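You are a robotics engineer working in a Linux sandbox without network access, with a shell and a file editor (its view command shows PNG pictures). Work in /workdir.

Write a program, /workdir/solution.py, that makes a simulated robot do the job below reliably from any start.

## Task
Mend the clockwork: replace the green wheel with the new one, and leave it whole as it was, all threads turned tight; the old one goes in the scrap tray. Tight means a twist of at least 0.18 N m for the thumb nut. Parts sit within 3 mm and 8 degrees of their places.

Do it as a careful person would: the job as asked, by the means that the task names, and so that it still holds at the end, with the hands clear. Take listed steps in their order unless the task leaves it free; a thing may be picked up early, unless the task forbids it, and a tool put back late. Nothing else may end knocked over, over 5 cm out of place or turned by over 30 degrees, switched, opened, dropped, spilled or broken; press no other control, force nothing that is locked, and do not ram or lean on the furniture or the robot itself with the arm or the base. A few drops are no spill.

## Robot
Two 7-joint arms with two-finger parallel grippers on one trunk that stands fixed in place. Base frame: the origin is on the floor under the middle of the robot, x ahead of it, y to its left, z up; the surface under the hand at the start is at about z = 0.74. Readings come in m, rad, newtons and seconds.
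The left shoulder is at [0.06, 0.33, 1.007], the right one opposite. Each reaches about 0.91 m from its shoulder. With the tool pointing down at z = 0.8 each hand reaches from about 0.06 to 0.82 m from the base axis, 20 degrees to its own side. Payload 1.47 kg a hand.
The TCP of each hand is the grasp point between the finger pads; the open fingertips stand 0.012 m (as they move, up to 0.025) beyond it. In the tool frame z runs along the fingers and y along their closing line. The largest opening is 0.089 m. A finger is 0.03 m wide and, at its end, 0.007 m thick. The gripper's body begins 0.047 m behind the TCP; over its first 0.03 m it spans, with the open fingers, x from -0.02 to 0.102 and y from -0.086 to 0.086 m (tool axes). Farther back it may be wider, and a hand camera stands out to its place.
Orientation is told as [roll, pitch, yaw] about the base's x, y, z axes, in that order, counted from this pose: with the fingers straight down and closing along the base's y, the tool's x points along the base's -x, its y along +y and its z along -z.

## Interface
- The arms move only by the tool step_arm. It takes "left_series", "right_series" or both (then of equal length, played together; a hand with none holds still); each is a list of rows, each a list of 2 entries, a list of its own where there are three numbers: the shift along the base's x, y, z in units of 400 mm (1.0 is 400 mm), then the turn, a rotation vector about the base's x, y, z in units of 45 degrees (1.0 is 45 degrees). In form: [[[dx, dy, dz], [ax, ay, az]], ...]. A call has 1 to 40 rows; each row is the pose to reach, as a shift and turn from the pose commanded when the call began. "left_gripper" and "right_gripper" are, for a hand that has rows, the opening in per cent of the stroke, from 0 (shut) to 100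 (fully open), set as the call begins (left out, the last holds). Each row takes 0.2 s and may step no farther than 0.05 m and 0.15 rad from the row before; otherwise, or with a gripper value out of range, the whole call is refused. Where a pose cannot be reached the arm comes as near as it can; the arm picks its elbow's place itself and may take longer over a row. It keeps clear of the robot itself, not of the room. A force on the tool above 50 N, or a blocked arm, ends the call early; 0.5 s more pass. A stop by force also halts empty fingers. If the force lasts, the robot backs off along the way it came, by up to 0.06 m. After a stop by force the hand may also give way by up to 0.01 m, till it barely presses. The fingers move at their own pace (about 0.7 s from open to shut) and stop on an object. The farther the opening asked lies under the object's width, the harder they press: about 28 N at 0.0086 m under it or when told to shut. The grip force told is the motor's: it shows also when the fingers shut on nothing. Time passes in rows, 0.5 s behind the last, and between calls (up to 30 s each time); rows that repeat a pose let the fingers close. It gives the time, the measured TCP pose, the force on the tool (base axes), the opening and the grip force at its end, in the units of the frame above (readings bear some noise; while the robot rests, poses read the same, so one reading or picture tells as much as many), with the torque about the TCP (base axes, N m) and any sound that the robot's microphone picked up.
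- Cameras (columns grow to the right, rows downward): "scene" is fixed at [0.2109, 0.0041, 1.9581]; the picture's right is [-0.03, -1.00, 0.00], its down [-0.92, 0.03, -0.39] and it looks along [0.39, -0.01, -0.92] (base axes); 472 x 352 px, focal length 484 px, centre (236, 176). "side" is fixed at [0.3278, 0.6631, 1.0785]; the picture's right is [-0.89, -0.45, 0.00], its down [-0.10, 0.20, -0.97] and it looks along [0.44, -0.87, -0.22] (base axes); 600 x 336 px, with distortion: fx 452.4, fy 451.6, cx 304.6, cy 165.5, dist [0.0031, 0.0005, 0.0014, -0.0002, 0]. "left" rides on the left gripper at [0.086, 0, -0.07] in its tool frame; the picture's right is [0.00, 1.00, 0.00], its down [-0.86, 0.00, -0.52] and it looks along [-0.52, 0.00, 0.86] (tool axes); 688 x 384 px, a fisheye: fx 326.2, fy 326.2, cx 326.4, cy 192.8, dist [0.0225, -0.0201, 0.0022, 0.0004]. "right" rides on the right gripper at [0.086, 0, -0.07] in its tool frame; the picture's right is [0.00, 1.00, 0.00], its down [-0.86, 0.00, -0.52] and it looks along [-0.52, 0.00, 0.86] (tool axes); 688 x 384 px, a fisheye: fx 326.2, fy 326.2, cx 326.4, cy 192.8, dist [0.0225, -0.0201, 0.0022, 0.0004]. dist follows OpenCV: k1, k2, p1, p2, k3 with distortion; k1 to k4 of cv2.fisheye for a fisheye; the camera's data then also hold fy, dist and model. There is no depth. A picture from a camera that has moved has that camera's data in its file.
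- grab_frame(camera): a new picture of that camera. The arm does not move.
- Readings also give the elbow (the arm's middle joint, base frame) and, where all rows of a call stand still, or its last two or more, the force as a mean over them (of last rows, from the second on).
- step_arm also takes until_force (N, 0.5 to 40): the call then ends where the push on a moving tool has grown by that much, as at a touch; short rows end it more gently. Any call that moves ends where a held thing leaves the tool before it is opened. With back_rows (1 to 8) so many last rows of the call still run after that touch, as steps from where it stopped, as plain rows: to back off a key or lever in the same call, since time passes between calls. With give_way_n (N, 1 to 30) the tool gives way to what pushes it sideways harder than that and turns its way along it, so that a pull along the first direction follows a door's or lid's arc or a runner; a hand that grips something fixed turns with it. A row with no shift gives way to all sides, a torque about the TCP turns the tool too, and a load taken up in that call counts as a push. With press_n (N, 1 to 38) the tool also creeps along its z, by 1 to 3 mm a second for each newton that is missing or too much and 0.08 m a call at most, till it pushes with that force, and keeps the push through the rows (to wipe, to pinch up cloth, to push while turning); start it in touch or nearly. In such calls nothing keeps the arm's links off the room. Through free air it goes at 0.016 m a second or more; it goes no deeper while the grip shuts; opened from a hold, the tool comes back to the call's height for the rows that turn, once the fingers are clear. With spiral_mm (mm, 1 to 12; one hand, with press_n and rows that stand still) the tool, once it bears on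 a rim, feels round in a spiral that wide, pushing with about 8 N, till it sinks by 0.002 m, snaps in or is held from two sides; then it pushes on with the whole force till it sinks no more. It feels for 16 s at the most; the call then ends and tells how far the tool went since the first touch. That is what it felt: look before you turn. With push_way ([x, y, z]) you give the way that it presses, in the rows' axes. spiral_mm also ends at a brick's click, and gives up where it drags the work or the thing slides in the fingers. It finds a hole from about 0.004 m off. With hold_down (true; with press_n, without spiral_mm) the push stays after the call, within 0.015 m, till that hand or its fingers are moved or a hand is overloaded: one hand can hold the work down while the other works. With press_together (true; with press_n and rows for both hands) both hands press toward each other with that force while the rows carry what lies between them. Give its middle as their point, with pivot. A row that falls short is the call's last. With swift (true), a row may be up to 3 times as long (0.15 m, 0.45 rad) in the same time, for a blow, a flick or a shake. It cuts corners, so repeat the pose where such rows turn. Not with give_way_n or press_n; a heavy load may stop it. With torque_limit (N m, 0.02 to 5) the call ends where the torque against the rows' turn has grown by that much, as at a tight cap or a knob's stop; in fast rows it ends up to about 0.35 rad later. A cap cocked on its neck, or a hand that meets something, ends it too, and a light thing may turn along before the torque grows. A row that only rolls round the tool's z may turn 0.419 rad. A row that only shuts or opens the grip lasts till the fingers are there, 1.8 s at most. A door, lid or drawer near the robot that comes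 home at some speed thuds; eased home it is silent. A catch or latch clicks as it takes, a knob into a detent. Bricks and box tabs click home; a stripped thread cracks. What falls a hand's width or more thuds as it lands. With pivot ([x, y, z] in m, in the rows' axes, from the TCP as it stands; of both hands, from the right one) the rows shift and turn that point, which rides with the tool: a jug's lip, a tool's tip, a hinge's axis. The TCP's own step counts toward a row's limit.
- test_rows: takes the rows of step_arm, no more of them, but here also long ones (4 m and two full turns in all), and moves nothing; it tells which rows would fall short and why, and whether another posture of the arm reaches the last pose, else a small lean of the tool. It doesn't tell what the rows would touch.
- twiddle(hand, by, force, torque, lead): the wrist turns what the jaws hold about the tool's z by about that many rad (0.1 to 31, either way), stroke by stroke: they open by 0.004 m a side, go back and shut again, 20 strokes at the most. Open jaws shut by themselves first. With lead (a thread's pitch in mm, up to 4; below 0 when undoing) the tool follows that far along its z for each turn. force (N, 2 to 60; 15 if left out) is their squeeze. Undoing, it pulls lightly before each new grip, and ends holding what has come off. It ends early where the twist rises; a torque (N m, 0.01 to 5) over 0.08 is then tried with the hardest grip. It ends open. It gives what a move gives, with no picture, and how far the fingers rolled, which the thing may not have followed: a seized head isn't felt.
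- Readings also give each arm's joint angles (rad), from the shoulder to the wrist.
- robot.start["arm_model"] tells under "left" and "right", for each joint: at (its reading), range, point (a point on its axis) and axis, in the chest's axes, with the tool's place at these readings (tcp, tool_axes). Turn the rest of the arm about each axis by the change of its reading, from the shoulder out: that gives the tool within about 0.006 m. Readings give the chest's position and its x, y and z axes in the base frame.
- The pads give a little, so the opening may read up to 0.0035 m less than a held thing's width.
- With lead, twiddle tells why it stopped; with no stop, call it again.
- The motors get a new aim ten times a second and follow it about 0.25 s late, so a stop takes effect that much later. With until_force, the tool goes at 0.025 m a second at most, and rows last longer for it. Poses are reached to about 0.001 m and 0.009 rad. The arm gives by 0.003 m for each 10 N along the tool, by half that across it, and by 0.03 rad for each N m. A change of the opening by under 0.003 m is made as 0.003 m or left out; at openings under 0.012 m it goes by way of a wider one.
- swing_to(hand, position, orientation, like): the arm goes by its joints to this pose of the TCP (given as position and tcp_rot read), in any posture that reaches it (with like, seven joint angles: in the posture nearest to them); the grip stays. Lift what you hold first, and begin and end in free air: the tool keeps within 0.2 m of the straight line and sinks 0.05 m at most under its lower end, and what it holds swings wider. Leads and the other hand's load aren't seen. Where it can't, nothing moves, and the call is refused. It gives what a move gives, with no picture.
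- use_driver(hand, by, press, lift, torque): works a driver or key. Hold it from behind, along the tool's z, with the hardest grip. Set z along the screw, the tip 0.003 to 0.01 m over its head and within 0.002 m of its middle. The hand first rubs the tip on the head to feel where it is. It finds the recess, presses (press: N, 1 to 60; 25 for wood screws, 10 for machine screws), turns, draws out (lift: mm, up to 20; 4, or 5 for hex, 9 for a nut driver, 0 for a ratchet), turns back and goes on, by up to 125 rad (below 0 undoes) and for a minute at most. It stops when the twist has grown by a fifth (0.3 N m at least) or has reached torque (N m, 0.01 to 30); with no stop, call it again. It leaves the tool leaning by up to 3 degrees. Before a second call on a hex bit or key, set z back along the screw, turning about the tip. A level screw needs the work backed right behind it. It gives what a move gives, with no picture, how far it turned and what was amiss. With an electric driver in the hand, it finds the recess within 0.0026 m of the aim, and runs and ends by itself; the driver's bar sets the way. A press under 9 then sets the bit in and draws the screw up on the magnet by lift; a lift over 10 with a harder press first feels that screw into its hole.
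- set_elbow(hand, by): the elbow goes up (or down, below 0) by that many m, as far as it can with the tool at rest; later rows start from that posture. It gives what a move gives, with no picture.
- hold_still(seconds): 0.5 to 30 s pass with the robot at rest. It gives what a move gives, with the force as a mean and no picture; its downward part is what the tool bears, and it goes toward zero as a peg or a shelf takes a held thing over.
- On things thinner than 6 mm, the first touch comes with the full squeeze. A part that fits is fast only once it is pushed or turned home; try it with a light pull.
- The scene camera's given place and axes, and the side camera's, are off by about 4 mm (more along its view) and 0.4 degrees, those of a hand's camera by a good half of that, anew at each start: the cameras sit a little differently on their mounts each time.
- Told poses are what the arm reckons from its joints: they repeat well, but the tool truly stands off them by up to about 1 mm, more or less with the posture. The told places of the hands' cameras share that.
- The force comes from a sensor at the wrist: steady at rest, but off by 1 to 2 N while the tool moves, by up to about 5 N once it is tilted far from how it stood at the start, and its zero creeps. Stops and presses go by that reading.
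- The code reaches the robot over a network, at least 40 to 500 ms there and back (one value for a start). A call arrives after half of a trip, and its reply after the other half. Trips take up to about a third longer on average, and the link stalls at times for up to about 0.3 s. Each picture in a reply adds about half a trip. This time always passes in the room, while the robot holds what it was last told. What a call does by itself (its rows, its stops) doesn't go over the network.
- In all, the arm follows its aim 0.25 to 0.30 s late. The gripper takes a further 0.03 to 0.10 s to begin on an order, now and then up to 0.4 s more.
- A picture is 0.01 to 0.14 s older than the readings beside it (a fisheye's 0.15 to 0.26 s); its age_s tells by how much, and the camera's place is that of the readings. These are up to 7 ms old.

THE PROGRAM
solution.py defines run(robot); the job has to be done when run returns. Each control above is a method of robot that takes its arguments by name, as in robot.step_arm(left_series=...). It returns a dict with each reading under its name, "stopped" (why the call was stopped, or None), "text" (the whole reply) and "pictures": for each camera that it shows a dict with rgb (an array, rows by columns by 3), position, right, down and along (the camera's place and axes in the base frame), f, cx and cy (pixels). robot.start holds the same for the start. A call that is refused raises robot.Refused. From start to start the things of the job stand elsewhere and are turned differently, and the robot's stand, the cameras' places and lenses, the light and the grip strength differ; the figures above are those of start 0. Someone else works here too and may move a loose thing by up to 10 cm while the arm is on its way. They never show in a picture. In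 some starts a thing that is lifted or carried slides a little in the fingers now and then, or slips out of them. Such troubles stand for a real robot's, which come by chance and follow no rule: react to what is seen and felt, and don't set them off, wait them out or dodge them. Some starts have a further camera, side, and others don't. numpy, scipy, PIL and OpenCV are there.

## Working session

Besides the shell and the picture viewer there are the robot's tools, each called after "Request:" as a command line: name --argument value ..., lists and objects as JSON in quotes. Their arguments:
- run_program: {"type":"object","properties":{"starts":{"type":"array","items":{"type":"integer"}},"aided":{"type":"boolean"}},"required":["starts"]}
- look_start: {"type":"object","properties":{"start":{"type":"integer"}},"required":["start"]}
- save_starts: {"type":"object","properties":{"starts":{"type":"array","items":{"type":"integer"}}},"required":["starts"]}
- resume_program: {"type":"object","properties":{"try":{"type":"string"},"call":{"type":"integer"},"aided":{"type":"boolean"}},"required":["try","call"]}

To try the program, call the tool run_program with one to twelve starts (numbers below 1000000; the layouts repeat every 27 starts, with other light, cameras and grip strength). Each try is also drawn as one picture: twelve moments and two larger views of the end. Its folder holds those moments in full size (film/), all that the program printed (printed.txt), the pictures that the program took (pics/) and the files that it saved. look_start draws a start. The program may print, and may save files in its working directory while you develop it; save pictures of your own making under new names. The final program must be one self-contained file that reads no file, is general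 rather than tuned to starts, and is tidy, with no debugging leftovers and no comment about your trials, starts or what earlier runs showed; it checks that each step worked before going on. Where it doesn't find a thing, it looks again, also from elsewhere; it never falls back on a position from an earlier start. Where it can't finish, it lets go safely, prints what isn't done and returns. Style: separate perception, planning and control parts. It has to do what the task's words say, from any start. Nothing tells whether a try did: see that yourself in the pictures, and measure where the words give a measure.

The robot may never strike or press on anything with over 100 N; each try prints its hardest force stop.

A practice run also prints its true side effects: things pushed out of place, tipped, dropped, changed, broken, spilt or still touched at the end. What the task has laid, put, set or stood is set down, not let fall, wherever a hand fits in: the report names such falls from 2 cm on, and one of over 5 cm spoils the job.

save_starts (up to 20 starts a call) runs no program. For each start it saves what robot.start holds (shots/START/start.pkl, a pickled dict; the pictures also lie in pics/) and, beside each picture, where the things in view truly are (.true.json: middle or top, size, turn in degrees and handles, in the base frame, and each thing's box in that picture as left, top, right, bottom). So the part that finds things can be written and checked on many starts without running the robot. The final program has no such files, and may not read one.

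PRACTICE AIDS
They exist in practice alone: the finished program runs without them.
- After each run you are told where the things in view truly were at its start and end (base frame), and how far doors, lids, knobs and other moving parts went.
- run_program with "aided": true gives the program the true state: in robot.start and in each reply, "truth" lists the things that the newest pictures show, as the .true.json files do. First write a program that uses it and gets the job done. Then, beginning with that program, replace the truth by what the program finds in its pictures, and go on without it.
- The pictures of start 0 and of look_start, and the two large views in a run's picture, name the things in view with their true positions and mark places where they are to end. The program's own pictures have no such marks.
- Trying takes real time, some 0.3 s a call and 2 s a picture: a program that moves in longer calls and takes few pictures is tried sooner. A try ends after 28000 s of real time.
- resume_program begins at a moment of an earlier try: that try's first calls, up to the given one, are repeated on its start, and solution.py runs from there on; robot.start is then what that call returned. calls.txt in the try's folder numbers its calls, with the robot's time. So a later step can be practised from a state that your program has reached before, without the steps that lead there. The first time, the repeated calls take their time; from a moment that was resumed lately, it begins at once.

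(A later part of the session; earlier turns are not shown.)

```bash
cd /workdir && cat dev/log.py dev/cases.py dev/runv.py dev/load.py t25.py t21.py; cat src_old/d_plan.py
```

```text
# ---- development logging
import pickle as _pk, time as _time
np.set_printoptions(precision=2, suppress=True, linewidth=200)
class _D: truth=[]; views=[]; job=None; depth=0; n=0; calls=0
def _t(): return _D.job.link.readings.get('t',0)
def _log(*a): print('%6.1f #%d'%(_t(),_D.calls),*a)
_pic=Link.picture
def _picture(self,camera):
    r=self.robot.grab_frame(camera=camera); _D.truth=r.get('truth') or []; _D.n+=1; _D.calls+=1
    return r['pictures'][camera]
Link.picture=_picture
_call=Link.call
def _call2(self,control,**a):
    _D.calls+=1; s=_call(self,control,**a)
    ex={k:v for k,v in self.readings.items() if 'sound' in k or 'heard' in k or 'microphone' in k}
    if ex: _log('   SOUND',ex)
    if s and 'as much as was asked' not in s and 'torque grew' not in s: _log('   stop:',control,s[:160])
    return s
Link.call=_call2
_look=Hand.look
def _look2(self):
    v=_look(self); _D.views.append(dict(n=_D.n,t=_t(),side=self.side,at=v.hand.at,axes=v.hand.axes,opening=v.opening,mount=self.mount,truth=_D.truth,load=self.load and self.load.name,held=self.held and (self.held.at,self.held.axes),clock=self.clock and (self.clock.at,self.clock.axes)))
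    _pk.dump(_D.views,open('views.pkl','wb')); return v
Hand.look=_look2
_N={'left thumb nut':'thumb nut','right thumb nut':'thumb nut','bridge':'clock bridge'}
def _true(name,at):
    ts=[t for t in _D.truth if t['name']==_N.get(name,name)]
    if not ts: return ''
    t=min(ts,key=lambda t:gap(t['centre'],at)); return 'T%s y%d tilt%d'%(t['centre'],t['yaw'],t['tilt'])
def _wrap(owner,name,fn):
    f=getattr(owner,name) if owner else globals()[name]
    def g(*a,**k):
        r=f(*a,**k); fn(r,*a,**k); return r
    setattr(owner,name,g) if owner else globals().__setitem__(name,g)
_rv=lambda p:Rotation.from_matrix(p.axes).as_rotvec()*1e3
_wrap(None,'calibrate',lambda r,*a:_log('  calib',r.pose.at*1e3,'%.4f q%.2f'%(r.pose.yaw,r.support),r.mount*1e3))
_wrap(None,'fit_clock',lambda r,v,g:_log('  v%d clock'%_D.n,(r.pose.at-g.at)*1e3,'%.1f q%.2f n%d'%(1e3*wrap(r.pose.yaw-g.yaw),r.support,r.count)))
def _held(r,v,shape,g):
    h=v.hand.inverse()@r.pose; d=g.inverse()@r.pose
    _log('  v%d held'%_D.n,h.at*1e3,'d',d.at*1e3,_rv(d),'tilt%.3f q%.2f n%d'%(h.tilt,r.support,r.count),*[_true(h_.load.name,r.pose.at) for h_ in _D.job.hands if h_.load])
_wrap(None,'fit_held',_held)
_wrap(Job,'recognise',lambda r,j,v,p,c,h:_log('  v%d see'%_D.n,p.name,r and r.at*1e3,r and '%.3f'%r.yaw,_true(p.name,c)))
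_wrap(None,'find_tray',lambda r,*a:_log('  v%d tray'%_D.n,r and r.at*1e3,_true('scrap tray',(0,0))))
_fe=fit_edges
def _fe2(*a):
    r=_fe(*a); _D.best=max(getattr(_D,'best',0),r.support); return r
fit_edges=_fe2
_rp=rise_on_pin
def rise_on_pin(*a):
    _D.best=0; r=_rp(*a); _log('  v%d rise'%_D.n,r and '%.2f'%(r*1e3),'q%.2f'%_D.best); return r
_wrap(None,'plan_parking',lambda r,s,near,clock,reaches,cl,th:_log('  spot',r.at*1e3,'clutter %.3f'%cl.within(s.radius+0.018)(r.outward(s.outline)).max()))
def _settle(r,h,t): _D.err=(h.pose.at-t.at)*1e3,_rv(Pose((0,0,0),h.pose.axes@t.axes.T)); _D.aim=t
_wrap(Hand,'settle',_settle)
def _feel(r,h,z,force,stride=0.004):
    if r or stride<0.002: _log('  feel',h.side[0],'to %.1f got %.1f'%(z*1e3,h.pose.at[2]*1e3),r,'xy err',(h.pose.at-_D.aim.at)[:2]*1e3 if gap(h.pose.at,_D.aim.at)<0.005 else '',_D.err[1],'F',h.read('wrist_force'),'M',h.read('moment'))
_wrap(Hand,'feel_to',_feel)
_wrap(Job,'unscrew',lambda r,j,h,p,ri:_log('  off at',h.pose.at*1e3))
_wrap(Job,'close_on',lambda r,j,h,p,*a:_log('  grip',h.side,p.name,h.pose.at*1e3,'op',h.read('opening'),'gf',h.read('gripper_force'),'F',h.read('wrist_force')))
_tt=Hand.twist_tight
def _tt2(h,q):
    z=h.pose.at[2]; r=_tt(h,q); _log('  twist',r,'z %.1f'%(z*1e3),h.link.readings.get('fingers rolled'),h.link.readings.get('strokes')); return r
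Hand.twist_tight=_tt2
_att=Job.attempt
def _att2(j,label,step,args):
    _D.job=j; _log('==',label); return _att(j,label,step,args)
Job.attempt=_att2
_run=run
def run(robot):
    _run(robot)
    print(' '*2500+'.')
exec(open('/workdir/dev/runv.py').read())
import time
from multiprocessing import Pool
C=drop_cases(); ORDER=[p.name for p in list_parts()]
def setup(i):
    c=C[i]; vs=[view_of(d) for d in c['ds']]; parts=list_parts(); k=ORDER.index(c['name'])
    clock=c['clock']; wood=wood_colour(vs,clock.at)
    for v in vs: v.wood=wood
    things=[(Clock.solid,clock)]+[(p.shape.solid,clock@p.seat) for p in parts[k+1:5]]
    return c,parts[k].shape,vs,Scene(things)
def centre_of(sh,p): return p.outward((0,0,-sh.height/2)) if sh.round else p.outward((-0.019,0,-0.009))
_st=pickle.load(open('/workdir/shots/0/start.pkl','rb'))
REACH=[Reach(_st['arm_model'][s],np.array(_st['chest position'])) for s in ('left','right')]
exec(open('/workdir/dev/load.py').read())
import os,re
from PIL import Image
def run_views(run):
    """the hand views of a run, by picture counter"""
    D=pickle.load(open('/workdir/runs/%s/views.pkl'%run,'rb'))
    files=sorted((f for f in glob.glob('/workdir/runs/%s/pics/*.png'%run) if not os.path.basename(f).startswith('000_')),key=lambda f:int(os.path.basename(f).split('_')[0]))
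    out={}
    for d in D:
        d['file']=files[d['n']-1]; out[d['n']]=d
    return out
def view_of(d,mounted=True):
    pic=json.load(open(d['file'][:-4]+'.json')); pic['rgb']=np.array(Image.open(d['file']).convert('RGB'))
    v=View(pic,Pose(d['at'],d['axes']),d['opening']); v.truth=d['truth']; v.side=d['side']
    return v.mounted(d['mount']) if mounted else v
def drop_cases(prefix='016'):
    out=[]
    for f in sorted(glob.glob('/workdir/runs/%s_start*/notes.pkl'%prefix)):
        run=f.split('/')[-2]; V=run_views(run)
        for name,n0,place in pickle.load(open(f,'rb')):
            ds=[V[n] for n in range(n0,n0+4)]
            tn={'left thumb nut':'thumb nut','right thumb nut':'thumb nut','bridge':'clock bridge'}.get(name,name)
            ts=[t for d in ds for t in d['truth'] if t['name']==tn]
            if tn=='thumb nut' and name.startswith('left'): ts=[t for t in ts if t['centre'][2]<0.815 or abs(t['centre'][1]-place[1])<0.04]
            t=min(ts,key=lambda t:gap(t['centre'],place),default=None)
            out.append(dict(run=run,name=name,ds=ds,place=place,t=t,clock=Pose(*ds[0]['clock'])))
    return out
def crop(v,point,half=45,scale=3):
    c=v.project(np.array(point,float)); M=np.array([[scale,0,scale*(half-c[0])],[0,scale,scale*(half-c[1])]],float)
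    return cv2.warpAffine(v.rgb[...,::-1].astype(np.uint8),M,(int(2*half*scale),)*2,flags=cv2.INTER_CUBIC)
import sys,glob,pickle,json,numpy as np,cv2
np.set_printoptions(precision=2,suppress=True,linewidth=200)
exec(''.join(open(f).read() for f in sorted(glob.glob('/workdir/src/[a-d]_*.py'))))
def load(f,mount=None):
    d=pickle.load(open('/workdir/runs/'+f+'.pkl','rb'))
    hand=Pose(d['pos'],d['R']@np.diag([-1.,1,-1])) if d['pic'].get('model')=='fisheye' else None
    v=View(d['pic'],hand,d['opening'])
    if mount is not None: v=v.mounted(mount)
    v.truth=d['truth']; v.side=d.get('side'); v.name=f
    return v
def truth(v,name): return [t for t in v.truth or [] if t['name']==name]
def overlay(v,model,pose,scale=3,half=110):
    e=model(pose.inward(v.camera.at)); e=e[v.shows(pose.outward(e.at))]
    im=cv2.resize(v.rgb[...,::-1].astype(np.uint8),None,fx=scale,fy=scale,interpolation=cv2.INTER_CUBIC)
    for p in v.project(pose.outward(e.at)): cv2.circle(im,tuple(((p+.5)*scale).astype(int)),1,(255,255,0),-1)
    if half is None: return im
    c=(v.project(pose.at)*scale).astype(int); h=int(half*scale)
    im=cv2.copyMakeBorder(im,h,h,h,h,cv2.BORDER_CONSTANT); c=np.clip(c,0,[im.shape[1]-2*h,im.shape[0]-2*h])
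    return im[c[1]:c[1]+2*h,c[0]:c[0]+2*h]
def sheet(ims,cols,name='/workdir/m1.png'):
    ims=list(ims)+[np.zeros_like(ims[0])]*(-len(ims)%cols)
    cv2.imwrite(name,np.vstack([np.hstack(ims[i:i+cols]) for i in range(0,len(ims),cols)]))
def shot_truth(s):
    T={}
    for f in glob.glob('/workdir/shots/%d/pics/*.true.json'%s):
        d=json.load(open(f))
        for t in (d if isinstance(d,list) else d.get('things',d)): T[t['name']]=t
    return T
exec(open('/workdir/dev/cases.py').read())
R={r[0]:Pose(r[1],r[2]) for r in pickle.load(open('poses.pkl','rb'))}
def work(i):
    if i==99:
        c,sh,vs,scene=setup(47); sh=Bridge; p=Survey(vs,scene,OverturnedBridge).find(c['clock'].outward((-0.1,0.05,0)),0.17).pose; name='bridge'
    else:
        c,sh,vs,scene=setup(i); S=Survey(vs,scene,sh); p=S.find_at(R[i].outward(sh.middle)).pose; name=c['name']
    part=Part(name,sh,None,p); reach=max(REACH,key=lambda r:r.slack_over(p.at)); t0=time.time()
    out='%d %s %s t%d'%(i,name[:5],np.round(c['clock'].inward(centre_of(sh,p))*1e3).astype(int),np.degrees(p.tilt))
    st=standing_pose(sh,p)
    if st is not None:
        g=plan_grip(reach,sh,st,scene); out+=' standing %s'%(g and '%.2f'%g.yaw)
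        if g is not None: return out
    cost,g=plan_rescue(reach,part,scene)
    if g is None: return out+' NONE %.0fs'%(time.time()-t0)
    held=g.hand.inverse()@p; rc,up=plan_righting(sh,held,g); u=g.hand.axes[2]
    way=plan_exit(sh,p,g,scene)
    return out+' cost %.2f w%.0f room%.0f pick p%d r%d sw%.1f | place p%d r%d after %d (%.2f) clr %.1f mid %s exit %s %.0fs'%(cost,g.width*1e3,g.room*1e3,np.degrees(np.arctan2(u[0],u[2])),np.degrees(np.arcsin(u[1])),(reach.sign*g.hand.yaw)%(2*np.pi),np.degrees(np.arctan2(up[0],up[2])),np.degrees(np.arcsin(up[1])),np.degrees(np.arccos(min(up@held.axes[:,2],1))),rc,1e3*g.clearance(scene,g.hand.axes[:,2]),np.round((held.outward(sh.middle)+finger_length(g.width)*UP)*1e3).astype(int),np.round(way,1),time.time()-t0)
with Pool(2) as P:
    for s in P.imap(work,[int(a) for a in sys.argv[1:]] or sorted([i for i in R if i not in (52,53)],key=lambda i:C[i]['name'].replace('left','right'))+[99]): print(s,flush=True)
exec(open('/workdir/dev/cases.py').read())
RR=pickle.load(open('poses.pkl','rb')) if os.path.exists('poses.pkl') else {}
def work(i):
    c,sh,vs,scene=setup(i); t0=time.time(); S=Survey(vs,scene,sh)
    part=[p for p in list_parts() if p.name==c['name']][0]; seat=c['clock']@part.seat
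    on=max(S.refine(seat.shifted(r*UP)) for r in np.arange(0,sh.travel,0.003))
    f=S.find(c['place'],0.17)
    out='%d %s %s T%s seat %.2f %s | %.2f %.0fs'%(i,c['run'][9:],c['name'][:5],c['t'] and c['t']['tilt'],on.score,is_on(seat,sh,on.pose),f.score,time.time()-t0)
    if f.pose is None or f.score<sh.telling: return out,None
    p=f.pose; out+=' %s %d'%(np.round(c['clock'].inward(centre_of(sh,p))*1e3).astype(int),np.degrees(p.tilt))
    if c['t']: out+=' %.0fmm'%(1e3*np.linalg.norm(centre_of(sh,p)-c['t']['centre']))
    out+=' 1v'+''.join('%d'%still_there(v,scene,sh,fit_lying([v],sh,p).pose,p) for v in vs)
    return out,(i,p.at,p.axes)
idx=[int(a) for a in sys.argv[1:]] or [i for i,c in enumerate(C) if i not in(18,19,20,21,35,36,37,38)]
R=[]
with Pool(2) as P:
    for s,r in P.imap(work,idx): print(s,flush=True); R+=[r] if r else []
if len(idx)>20: pickle.dump(R,open('poses.pkl','wb'))
# ======================================================================== planning

CARRY_HEIGHT = TABLE + Clock.nut_top + 0.007
ENOUGH_SLACK = 0.015
FINGER_ROOM = 0.016


@dataclass(eq=False)
class Part:
    """A part of the job: its seat in the clock's frame, whether it is on that seat, and where it was last seen."""
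    name: str
    shape: object
    seat: Pose
    seated: bool = True
    pose: Pose = None


def list_parts():
    hub = Clock.plate_top + Wheel.height
    block = Pose.level((0, Bridge.block, Clock.bridge_top - Bridge.plate), np.pi / 2)
    return (Part("left thumb nut", Nut, Pose((0, Clock.stud, Clock.nut_top))),
            Part("right thumb nut", Nut, Pose((0, -Clock.stud, Clock.nut_top))),
            Part("bridge", Bridge, block),
            Part("steel wheel", STEEL_WHEEL, Pose((0, Clock.steel_pin, hub))),
            Part("green wheel", GREEN_WHEEL, Pose((0, Clock.middle_pin, hub))),
            Part("new wheel", BRASS_WHEEL, Pose((0, Clock.middle_pin, hub)), seated=False))


class Reach:
    """What one arm can reach, from the lengths of its links."""

    def __init__(self, model, chest):
        shoulder, _, _, elbow, wrist, _, _ = np.array(model["point"])
        offset = wrist - model["tcp"]
        tool_z = np.array(model["tool_axes"])[2]
        self.shoulder = shoulder + chest
        self.length = np.linalg.norm(elbow - shoulder) + np.linalg.norm(wrist - elbow)
        self.wrist_back = abs(offset @ tool_z)
        self.wrist_aside = np.linalg.norm(np.cross(offset, tool_z))
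        self.sign = np.sign(self.shoulder[1])

    def slack(self, hand):
        """How much farther the arm could stretch with the hand in this pose."""
        x, y, z = hand.inward(self.shoulder)
        return self.length - np.hypot(np.hypot(x, y) - self.wrist_aside, z - self.wrist_back)

    def slack_over(self, place):
        return self.slack(Pose([*place[:2], TABLE + 0.15]))

    def outward(self, place):
        return unit((place - self.shoulder) * (1, 1, 0))

    def drawn_in(self, hand):
        """The pose, moved toward the shoulder as far as it takes to reach it."""
        while self.slack(hand) < ENOUGH_SLACK and gap(hand.at, self.shoulder) > 0.3:
            hand = hand.shifted(-0.005 * self.outward(hand.at))
        return hand

    def vantage(self, place, height, swing):
        """A pose from which the hand's camera, at that height over the table, looks down on the place."""
        axes = turn(self.sign * swing * UP)
        ahead = 0.086 - 0.33 * height
        return self.drawn_in(Pose([*(place + ahead * axes[:, 0])[:2], TABLE + height - 0.07], axes))


def grip_for(shape, pose, yaw):
    """The hand's pose, at that yaw, for gripping an upright part."""
    return Pose.level(pose.at + (finger_length(shape.width) - shape.grip_depth) * UP, yaw)


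def facing(shape, pose, yaw):
    """The upright pose of a part; a round one has no yaw of its own and takes the one given."""
    return Pose.level(pose.at, yaw if shape.round else pose.yaw)


def obstacles(clock, parts):
    """The clock and the parts that lie about, as rows of x, y, top and radius."""
    front, back, side = Clock.base
    rows = [(*clock.outward((x, y, Clock.dial[2])), 0.015)
            for x in np.linspace(front + 0.012, back - 0.012, 8) for y in np.linspace(0.012 - side, side - 0.012, 10)]
    rows += [(*clock.outward((0, y, Clock.nut_top)), 0.014) for y in np.linspace(-Clock.stud, Clock.stud, 9)]
    for part in parts:
        if part.pose is not None and not part.seated:
            rows += [(*point, part.shape.radius) for point in part.pose.outward(part.shape.outline)]
    return np.array(rows)


def hand_clearance(hand, opening, things):
    """The least level distance from the fingers, the gripper's body and the camera to things as high as they are."""
    tip = -finger_length(opening)
    bulges = [(x, side * (opening / 2 + y), z, radius) for side in (1, -1)
              for x, y, z, radius in ((0.009, 0.005, tip, 0.008), (-0.009, 0.005, tip, 0.008), (0, 0.025, tip + 0.034, 0.018))]
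    bulges = np.array(bulges + [(0, 0.06, 0.047, 0.026), (0, -0.06, 0.047, 0.026), (-0.075, 0, 0.047, 0.035)])
    points = hand.outward(bulges[:, :3])[:, None]
    distance = gap(points, things) - bulges[:, 3:] - things[:, 3]
    return np.where(things[:, 2] > points[..., 2] - 0.004, distance, 1.0).min()


def plan_grip(reach, shape, pose, things):
    """The hand's pose for taking a loose part or setting it down: clear of other things, the wrist at ease."""
    yaws = reach.sign * (np.pi / 2 + np.arange(-6, 9) * 0.22) if shape.round else pose.yaw + np.array([0, np.pi])

    def merit(hand):
        swing = (reach.sign * hand.yaw) % (2 * np.pi)
        room = min(hand_clearance(hand, shape.width + FINGER_ROOM, things), 0.015)
        return room - 0.002 * abs(swing - np.pi / 2) - (not 0.25 < swing < 5.6)

    return max((grip_for(shape, pose, yaw) for yaw in yaws), key=merit)


def plan_parking(shape, near, clock, reaches, clutter, things):
    """A pose on bare table in front of the clock, close to a place and in easy reach of these arms."""
    clutter_at = clutter.within(shape.radius + 0.018)
    best_cost, best_pose = np.inf, None
    for x in np.arange(-0.18, -0.095, 0.01):
        for y in np.arange(-0.24, 0.241, 0.015):
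            pose = clock @ Pose.level((x, y, shape.height), np.pi / 2)
            points = pose.outward(shape.outline)
            room = (gap(points[:, None], things) - things[:, 3]).min() - shape.radius
            slack = min(reach.slack_over(pose.at) for reach in reaches)
            cost = (gap(pose.at, near) + 10 * max(clutter_at(points).max() - 0.035, 0)
                    + 20 * max(0.04 - room, 0) + 30 * max(0.03 - slack, 0))
            if cost < best_cost:
                best_cost, best_pose = cost, pose
    return best_pose.at_height(TABLE + shape.height)


def plan_scrapping(reach, tray, shape, yaw):
    """The old wheel's pose in the tray; at the end of the arm's reach, on the near side and leaning a little."""
    outward = reach.outward(tray.at)
    for inset, lean in ((0, 0), (0.012, 0), (0.012, 0.07), (0.012, 0.14), (0.018, 0.22), (0.022, 0.32)):
        foot = Pose(tray.at - inset * outward, turn(lean * np.cross(outward, UP)))
        pose = foot @ Pose.level((0, 0, shape.height), yaw)
        if reach.slack(pose.shifted(0.06 * UP)) > ENOUGH_SLACK:
            break
    return pose


def search_pattern(step):
    """Level offsets to try a part at: the aim itself, then two rings round it."""
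    rings = [ring((0, 0, 0), k * step, 6 * k, ANY_CHANGE).at for k in (1, 2)]
    return np.vstack([np.zeros((2, 3)), *rings])
```

```bash
cd /workdir && ls runs; cat dev/drops.py; cut -c1-220 runs/013_start4/printed.txt | head -150
```

```text
003_start0
004_start0
005_start0
006_start0
007_start0
008_start0
009_start1
009_start17
009_start2
009_start3
009_start5
009_start8
010_start0
011_start0
012_start0
012_start1
012_start17
012_start8
013_start10
013_start11
013_start12
013_start13
013_start14
013_start15
013_start16
013_start4
013_start6
013_start7
013_start8
013_start9
014_start16
015_start16
016_start18
016_start19
016_start2
016_start20
016_start21
016_start22
016_start23
016_start24
016_start25
016_start26
016_start3
016_start5

def run(robot):
    j=Job(robot); _D.job=j
    print({k:np.round(v,3).tolist() for k,v in robot.start['arm_model']['left'].items() if k in('range','at')})
    j.prepare()
    rng=np.random.default_rng(int(abs(j.clock.at[0]*1e7))%100000)
    j.survey_table(j.hands[0])
    notes=[]
    for part in j.parts:
        try:
            if part.seated:
                hand=j.nearest_hand((j.clock@part.seat).at); j.take_off(hand,part)
            else:
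                j.search(part); hand=j.nearest_hand(part.pose.at); j.take_loose(hand,part)
                hand.travel(hand.reach.drawn_in(Pose.level(j.clock.outward((rng.uniform(-.08,0.02),rng.uniform(0,.12),0)),hand.sign*1.57).at_height(hand.carrying_height())))
            far=rng.random()<(0.6 if part.name=='bridge' else 0.4)
            hand.load=None
            hand.move(hand.pose.at_height(max(hand.pose.at[2],0.848+0.012*(part.shape.height>0.03))))
            d=np.array([-rng.uniform(0.09,0.13) if far else -rng.uniform(0.002,0.045),rng.uniform(-.02,.02),0])
            rv=np.array([rng.uniform(-.3,.3),rng.uniform(-.3,.3),rng.uniform(-.3,.3)])*(1 if far else 0.3)
            hand.glide(d+0.01*far*UP,rv)
            hand.glide(opening=part.shape.width+0.012)
            place=hand.pose.at.copy()
        except Mishap as m:
            print('mishap',part.name,m); place=(j.clock@part.seat).at; hand=j.nearest_hand(place)
            hand.load=None; hand.glide(opening=hand.read('opening')+0.01)
        try:
            hand.feel_to(0.9,10)
            n0=_D.n+1
            for swing in (0.4,1.9,3.4,4.9):
                hand.travel(hand.reach.drawn_in(Pose.level([*place[:2],TABLE+0.15],hand.sign*swing)),opening=Hand.STROKE); hand.look()
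            notes.append((part.name,n0,place)); _pk.dump(notes,open('notes.pkl','wb'))
            print('DROP',part.name,n0,place*1e3,_true(part.name,place))
        except Mishap as m: print('mishap2',m)
    hand=j.hands[0]; j.use(hand)
    spot=j.clock.outward((-0.14,0.0,0.14))
    for lean in (0.96,):
        out=hand.reach.outward(spot); yaw=np.arctan2(out[1],out[0])+np.pi
        hand.travel(Pose.level(spot,yaw))
        r=robot.test_rows(left_series=[[[0,0,0],(lean*np.cross(out,UP)/(np.pi/4)).tolist()],[[0,0,-0.1/0.4],(lean*np.cross(out,UP)/(np.pi/4)).tolist()]])
        print('TEST',{k:v for k,v in r.items() if k not in('truth','pictures')})
        try:
            hand.move(Pose(spot-0.03*UP,turn(lean*np.cross(out,UP))@turn(yaw*UP)),rest=2); print('TILT',hand.pose.tilt,hand.read('joint angles'),hand.read('elbow'),hand.read('wrist_force'))
        except Mishap as m: print('TILTFAIL',m,hand.pose.tilt,hand.read('joint angles'))
    print(' '*2500+'.')
   0.0 #0 == find the clock
  15.8 #14   calib [603.95 154.41 740.  ] -0.0044 q0.98 [-0.18  1.52  0.64 -4.72 -4.88 -2.88]
  35.8 #27   calib [604.56 154.18 740.  ] -0.0027 q0.93 [ 2.89  0.52  0.24 -4.97  2.06  0.76]
  35.8 #27 == find the new wheel
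  45.9 #31   v10 see new wheel [512.27 320.66 781.03] 0.000 T[0.513, 0.321, 0.76] y109 tilt0
  45.9 #31 == take off the left thumb nut
  53.2 #36   v12 clock [-0.08 -0.23 -0.23] 0.6 q0.99 n68
  53.2 #36   v12 rise 0.97 q0.95
  64.4 #46   grip left left thumb nut [604.7 235.2 841.7] op 0.026 gf 28.1 F [0.4, -0.2, 0.9]
 132.1 #78   off at [603.8 235.4 848.3]
 133.4 #79   spot [494.28 229.9  755.  ] clutter 0.026
 139.2 #83   v13 held [ -1.18   0.62 -11.65] d [-1.18  0.62  1.43] [-0.   -5.98  0.  ] tilt0.006 q0.90 n73 T[0.495, 0.231, 0.842] y108 tilt0
 144.7 #86   feel l to 761.6 got 768.4 True xy err  [ 0.    0.   -4.36] F [0.1, 0.0, 0.0] M [0.01, 0.01, 0.0]
 147.8 #89   v14 see left thumb nut [494.73 231.8  755.06] 0.000 T[0.496, 0.232, 0.747] y108 tilt0
 147.8 #89 == take off the right thumb nut
 155.7 #95   v16 clock [ 0.15  0.16 -0.08] 0.5 q0.99 n76
 155.7 #95   v16 rise 0.30 q0.92
 166.1 #104   grip left right thumb nut [604.5  72.8 840.4] op 0.026 gf 27.3 F [3.4, -0.7, -0.1]
 232.8 #136   off at [603.6  73.9 847.9]
 234.1 #137   spot [493.62  79.9  755.  ] clutter 0.028
 239.7 #141   v17 held [ -1.45   0.62 -14.11] d [-1.45  0.62 -1.03] [ 0.13 -2.64  0.  ] tilt0.003 q0.94 n73 T[0.494, 0.08, 0.84] y111 tilt0
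 245.1 #144   feel l to 764.1 got 771.0 True xy err  [7.01 2.97 0.65] F [0.1, 0.1, 0.3] M [-0.01, 0.02, 0.0]
 248.0 #147   v18 see right thumb nut [494.54  81.73 755.06] 0.000 T[0.496, 0.082, 0.747] y111 tilt0
 248.0 #147 == take off the bridge
 255.8 #153   v20 clock [-0.14 -0.15 -0.22] 1.2 q0.99 n103
 255.8 #153   v20 rise 0.79 q0.87
 267.4 #163   grip left bridge [604.  173.6 839.6] op 0.0147 gf 28.1 F [0.2, -0.2, 0.2]
 269.2 #164   spot [424.02 170.21 758.  ] clutter 0.029
 272.5 #167   v21 held [ -0.71   0.51 -14.13] d [-0.71  0.51 -0.38] [  0.69 -29.09  -4.65] tilt0.029 q0.92 n97 T[0.424, 0.151, 0.842] y-90 tilt2
 278.3 #170   feel l to 767.1 got 772.8 True xy err  [0.01 7.   5.64] F [-0.1, 0.2, 0.5] M [-0.08, 0.05, -0.01]
 281.1 #173   v22 see bridge [424.14 170.94 758.1 ] 1.563 T[0.425, 0.152, 0.749] y-90 tilt0
 281.1 #173 == take off the steel wheel
 291.3 #180   v24 clock [-0.34  0.26 -0.4 ] -0.1 q0.89 n110
 291.3 #180   v24 rise 1.13 q0.85
 302.7 #190   grip left steel wheel [603.9 120.8 822.7] op 0.014 gf 27.4 F [0.4, 0.0, 0.1]
 306.1 #191   spot [503.28   4.85 781.  ] clutter 0.026
 309.2 #194   v25 held [ -1.29   0.59 -14.81] d [-1.29  0.59  1.13] [-0.03  0.92 -0.  ] tilt0.001 q0.91 n74 T[0.505, 0.005, 0.856] y-86 tilt0
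 315.0 #197   feel l to 790.8 got 796.7 True xy err  [-3.05 -8.98 -2.35] F [0.2, -0.1, 0.2] M [0.0, 0.0, -0.01]
 318.1 #200   v26 see steel wheel [503.41   5.62 781.09] 0.000 T[0.505, 0.006, 0.76] y-86 tilt0
 318.1 #200 == put the green wheel in the scrap tray
 318.1 #201   v27 tray None T[0.66, -0.07, 0.751] y-90 tilt0
 322.7 #204   v28 tray None 
 325.8 #206   v29 tray [665.09 -73.56 744.  ] T[0.66, -0.07, 0.751] y-90 tilt0
 331.9 #211   v31 clock [-0.31  0.02 -0.69] 1.4 q0.97 n104
 331.9 #211   v31 rise 1.18 q0.73
 343.2 #221   grip left green wheel [604.  155.1 818.7] op 0.014 gf 27.2 F [0.5, -0.1, -0.2]
 346.6 #222   spot [492.88 -85.1  781.  ] clutter 0.032
 350.3 #225   v32 held [ -1.3    0.46 -10.98] d [-1.3   0.46  1.76] [ 0.2  -2.04  0.  ] tilt0.002 q0.88 n90 T[0.493, -0.085, 0.856] y-85 tilt0
 356.2 #228   feel l to 787.0 got 793.1 True xy err  [ 1.99 -2.01 -1.36] F [0.5, 0.1, 0.0] M [-0.05, 0.05, -0.01]
 359.1 #231   v33 see green wheel [493.38 -84.54 781.06] 0.000 T[0.495, -0.084, 0.76] y-85 tilt0
 369.9 #236   v34 see green wheel [493.82 -84.77 781.12] 0.000 T[0.495, -0.084, 0.76] y-85 tilt0
 382.1 #246   grip right green wheel [493.9 -84.5 794.4] op 0.014 gf 27.8 F [-0.3, 0.2, 0.5]
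 387.8 #250   v35 tray [660.59 -73.56 744.  ] T[0.66, -0.07, 0.751] y-90 tilt0
 389.2 #252   v36 held [ -0.84  -0.46 -12.24] d [-0.84 -0.46  0.5 ] [ 1.1   2.62 -0.  ] tilt0.003 q0.64 n92 T[0.661, -0.072, 0.855] y-86 tilt1
 394.8 #255   feel r to 792.2 got 798.4 True xy err  [ 4.   -4.   -0.21] F [0.3, 0.0, 0.6] M [-0.01, 0.01, 0.0]
 397.9 #258 == fit the new wheel
 406.2 #263   v38 see new wheel [512.2  320.67 781.12] 0.000 T[0.513, 0.321, 0.76] y109 tilt0
 418.1 #273   grip left new wheel [512.1 320.6 794.6] op 0.0131 gf 28.3 F [0.2, -0.1, -0.1]
 424.6 #278   v39 held [ -0.81   0.77 -12.6 ] d [-0.81  0.77  0.14] [-2.2   1.38  0.01] tilt0.003 q0.85 n90 T[0.605, 0.155, 0.839] y110 tilt1
 424.6 #278   v39 clock [-0.29 -0.19 -0.13] 0.9 q0.95 n104
 429.6 #283   feel l to 862.0 got 865.6 True xy err [-0.16 -0.21] [ 1.62 -0.21  3.74] F [0.2, 0.0, -0.7] M [-0.02, 0.05, -0.01]
 430.9 #285   v40 held [ -0.83   0.77 -12.8 ] d [-0.83  0.77 -0.06] [-1.15  1.47  0.  ] tilt0.002 q0.81 n90 T[0.605, 0.155, 0.835] y110 tilt0
 430.9 #285   v40 clock [-0.25 -0.21 -0.3 ] 1.0 q0.95 n103
 436.4 #290   feel l to 862.0 got 861.6 False xy err [ 0.11 -0.2 ] [ 2.53  0.84 -5.36] F [-0.1, -0.1, -0.7] M [0.01, 0.0, -0.01]
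 442.2 #292   feel l to 816.5 got 820.4 True xy err [ 0.21 -0.5 ] [ 2.53  0.84 -5.36] F [0.2, -0.1, 0.4] M [0.01, 0.02, -0.01]
 446.3 #296   v41 clock [-0.27 -0.19 -0.25] 1.2 q0.95 n103
 446.3 #296   v41 rise 1.10 q0.91
 446.3 #296 == fit the steel wheel
 449.4 #299   v42 see steel wheel [503.61   5.47 781.1 ] 0.000 T[0.505, 0.006, 0.76] y-86 tilt0
 458.0 #305   grip left steel wheel [503.7   5.4 797. ] op 0.014 gf 27.9 F [0.1, 0.1, -0.1]
 464.2 #310   v43 held [ -0.34   0.95 -15.17] d [-0.34  0.95  0.76] [-0.17 -0.54 -0.  ] tilt0.001 q0.93 n70 T[0.604, 0.122, 0.839] y-87 tilt1
 464.2 #310   v43 clock [-0.19  0.19 -0.33] -0.1 q0.83 n123
 468.3 #314   feel l to 864.3 got 868.3 True xy err [-0.17 -0.14] [-1.45  1.83  1.75] F [-0.1, -0.1, -0.6] M [0.02, -0.01, -0.01]
 469.6 #316   v44 held [ -0.57   0.5  -15.66] d [-0.57  0.5   0.28] [-0.04  0.39 -0.  ] tilt0.000 q0.93 n68 T[0.605, 0.121, 0.835] y-86 tilt1
 469.6 #316   v44 clock [ 0.06  0.55 -0.63] -1.1 q0.94 n122
 475.1 #321   feel l to 864.5 got 864.8 False xy err [-0.44 -0.53] [-2.39  0.96  3.69] F [0.1, -0.7, -0.5] M [0.01, 0.01, 0.0]
 480.7 #323   feel l to 819.0 got 823.1 True xy err [ 0.16 -0.73] [-2.39  0.96  3.69] F [0.5, -1.2, 0.5] M [-0.02, 0.0, -0.01]
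 484.8 #327   v45 clock [-0.19  0.15 -0.36] -0.0 q0.87 n109
 484.8 #327   v45 rise 1.29 q0.87
 484.8 #327 == fit the bridge
 488.3 #330   v46 see bridge [423.87 170.94 758.12] 1.562 T[0.425, 0.152, 0.749] y-90 tilt0
 502.0 #337   grip left bridge [423.8 170.6 772.4] op 0.0152 gf 27.8 F [0.3, -0.3, -0.3]
 508.7 #342   v47 held [  0.24   0.68 -13.93] d [ 0.24  0.68 -0.18] [ 0.72 -4.24 -1.79] tilt0.004 q0.86 n96 T[0.604, 0.155, 0.839] y-90 tilt0
 508.7 #342   v47 clock [-0.44  0.01 -0.17] 1.2 q0.97 n101
 514.1 #347   feel l to 852.3 got 852.4 False xy err [0.25 0.16] [3.24 3.71 1.62] F [0.1, -0.1, -1.8] M [0.04, 0.01, 0.0]
 517.9 #349   feel l to 836.8 got 840.4 True xy err [0.75 0.16] [3.24 3.71 1.62] F [0.1, -0.5, -0.1] M [0.16, 0.02, 0.0]
 522.4 #353   v48 clock [-0.17 -0.13 -0.24] 1.1 q0.99 n103
 522.4 #353   v48 rise 0.91 q0.91
 522.4 #353 == fit the left thumb nut
 525.5 #356   v49 see left thumb nut [494.81 231.76 755.07] 0.000 T[0.496, 0.232, 0.747] y108 tilt0
 537.5 #366   grip left left thumb nut [494.3 231.8 768.2] op 0.0253 gf 27.9 F [0.0, 0.2, -0.1]
Could not fit the left thumb nut yet: the left thumb nut slipped out of the fingers.
 541.4 #369    stop: step_arm stopped in row 1 (left hand): the held thing left the tool; the commanded pose is now the measured one
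 541.4 #369   feel l to 890.0 got 863.4 True xy err [-0.31 -0.86] [-1.85  3.09 -4.8 ] F [0.1, -0.1, -0.4] M [0.02, 0.01, -0.02]
 543.2 #371   v50 see left thumb nut [452.49 279.32 754.99] 0.000 T[0.453, 0.281, 0.747] y-35 tilt180
 546.7 #374   v51 see left thumb nut None None T[0.453, 0.281, 0.747] y-35 tilt180
 550.7 #377   v52 see left thumb nut [451.02 280.35 754.99] 0.000 T[0.453, 0.281, 0.747] y-35 tilt180
 555.1 #380   v53 see left thumb nut None None T[0.453, 0.281, 0.747] y-35 tilt180
 559.2 #383   v54 see left thumb nut [450.76 280.46 754.99] 0.000 T[0.453, 0.281, 0.747] y-35 tilt180
 563.8 #386   v55 see left thumb nut None None T[0.453, 0.281, 0.747] y-35 tilt180
 567.8 #389   v56 see left thumb nut [451.21 280.19 754.99] 0.000 T[0.453, 0.281, 0.747] y-35 tilt180
Could not fit the left thumb nut yet: the left thumb nut is never where it was seen.
 572.3 #392   v57 see left thumb nut None None T[0.453, 0.281, 0.747] y-35 tilt180
 576.3 #395   v58 see left thumb nut [450.77 280.14 755.  ] 0.000 T[0.453, 0.281, 0.747] y-35 tilt180
 580.8 #398   v59 see left thumb nut None None T[0.453, 0.281, 0.747] y-35 tilt180
 584.9 #401   v60 see left thumb nut [450.77 280.22 754.99] 0.000 T[0.453, 0.281, 0.747] y-35 tilt180
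 589.4 #404   v61 see left thumb nut None None T[0.453, 0.281, 0.747] y-35 tilt180
 593.4 #407   v62 see left thumb nut [450.72 280.39 755.  ] 0.000 T[0.453, 0.281, 0.747] y-35 tilt180
 597.9 #410   v63 see left thumb nut None None T[0.453, 0.281, 0.747] y-35 tilt180
 602.0 #413   v64 see left thumb nut [450.92 280.13 755.  ] 0.000 T[0.453, 0.281, 0.747] y-35 tilt180
Could not fit the left thumb nut yet: the left thumb nut is never where it was seen.
 606.4 #416   v65 see left thumb nut None None T[0.453, 0.281, 0.747] y-35 tilt180
 610.5 #419   v66 see left thumb nut [450.94 280.46 754.99] 0.000 T[0.453, 0.281, 0.747] y-35 tilt180
 615.2 #422   v67 see left thumb nut None None T[0.453, 0.281, 0.747] y-35 tilt180
 619.3 #425   v68 see left thumb nut [450.97 280.27 754.99] 0.000 T[0.453, 0.281, 0.747] y-35 tilt180
 623.8 #428   v69 see left thumb nut None None T[0.453, 0.281, 0.747] y-35 tilt180
 627.9 #431   v70 see left thumb nut [450.91 280.53 755.  ] 0.000 T[0.453, 0.281, 0.747] y-35 tilt180
 632.4 #434   v71 see left thumb nut None None T[0.453, 0.281, 0.747] y-35 tilt180
 636.4 #437   v72 see left thumb nut [451.1  280.51 754.99] 0.000 T[0.453, 0.281, 0.747] y-35 tilt180
Could not fit the left thumb nut yet: the left thumb nut is never where it was seen.
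 636.4 #437 == clear the left hand
 639.2 #438 == clear the right hand
Not done: fit the left thumb nut; fit the right thumb nut; see that the green wheel is still in the scrap tray.
                                                                                                                                                                                                                            
```

```bash
cd /workdir && grep -h "stop:" runs/013_start*/printed.txt | cut -c12-260 | sed 's/^[0-9]* *//' | sed 's/[0-9.]\+/N/g' | sort | uniq -c | sort -rn | head -30; grep -h SOUND runs/013_start*/printed.txt | cut -c1-200 | head; ls runs/013_start4; cat shots/0/pics/000_scene.true.json | head -c 3000
```

```text
     14 stop: twiddle the twist at the wrist rose to the torque asked for
      5 stop: step_arm stopped in row N (left hand): the held thing left the tool; the commanded pose is now the measured one
      1 stop: step_arm stopped in row N (left hand): the force on the tool passed its limit at N N (the readings are from after the stop); the commanded pose is now the measured one
 430.5 #230    SOUND {'heard': 'thud'}
calls.txt
film
film.png
pics
printed.txt
solution.py
views.pkl
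{"time_s": 0.0, "things": [{"name": "spring barrel", "centre": [0.655, 0.093, 0.786], "size": [0.06, 0.06, 0.041], "yaw": -90.0, "tilt": 0, "foot_top_z": [0.766, 0.807], "box": [186, 183, 210, 206]}, {"name": "new wheel", "centre": [0.556, 0.083, 0.76], "size": [0.052, 0.052, 0.041], "yaw": -66.0, "tilt": 0, "foot_top_z": [0.74, 0.781], "box": [192, 222, 213, 242]}, {"name": "steel wheel", "centre": [0.655, 0.021, 0.786], "size": [0.046, 0.046, 0.041], "yaw": -90.0, "tilt": 0, "foot_top_z": [0.766, 0.807], "box": [216, 181, 235, 199]}, {"name": "clock bridge", "centre": [0.655, 0.055, 0.817], "size": [0.188, 0.02, 0.018], "yaw": -90.0, "tilt": 0, "foot_top_z": [0.808, 0.826], "box": [175, 184, 249, 194]}, {"name": "thumb nut", "centre": [0.655, 0.136, 0.82], "size": [0.026, 0.026, 0.015], "yaw": -90.0, "tilt": 0, "foot_top_z": [0.813, 0.828], "box": [174, 182, 185, 193]}, {"name": "thumb nut", "centre": [0.655, -0.026, 0.82], "size": [0.026, 0.026, 0.015], "yaw": -90.0, "tilt": 0, "foot_top_z": [0.813, 0.828], "box": [239, 180, 249, 191]}, {"name": "green wheel", "centre": [0.655, 0.055, 0.786], "size": [0.052, 0.052, 0.041], "yaw": -90.0, "tilt": 0, "foot_top_z": [0.766, 0.807], "box": [202, 182, 223, 201]}, {"name": "scrap tray inside", "top": [0.71, -0.17, 0.744], "size": [0.12, 0.12], "yaw": -90.0}, {"name": "wheel stand", "centre": [0.67, 0.265, 0.756], "size": [0.07, 0.15, 0.032], "yaw": -90.0, "tilt": 0, "foot_top_z": [0.74, 0.772], "box": [120, 167, 149, 221]}, {"name": "clock frame", "centre": [0.685, 0.055, 0.782], "size": [0.21, 0.164, 0.084], "yaw": -90.0, "tilt": 0, "foot_top_z": [0.74, 0.824], "box": [173, 156, 254, 217]}, {"name": "yellow plug", "centre": [0.519, 0.472, 0.747], "size": [0.014, 0.014, 0.05], "yaw": -180.0, "tilt": 90, "foot_top_z": [0.739,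 0.755]}, {"name": "scrap tray", "centre": [0.71, -0.17, 0.751], "size": [0.13, 0.13, 0.022], "yaw": -90.0, "tilt": 0, "foot_top_z": [0.74, 0.762], "box": [271, 151, 321, 199]}, {"name": "blue plug", "centre": [0.574, 0.467, 0.747], "size": [0.014, 0.014, 0.05], "yaw": -180.0, "tilt": 90, "foot_top_z": [0.739, 0.755]}, {"name": "green plug", "centre": [0.469, 0.517, 0.747], "size": [0.014, 0.014, 0.05], "yaw": -180.0, "tilt": 90, "foot_top_z": [0.739, 0.755]}]}
```

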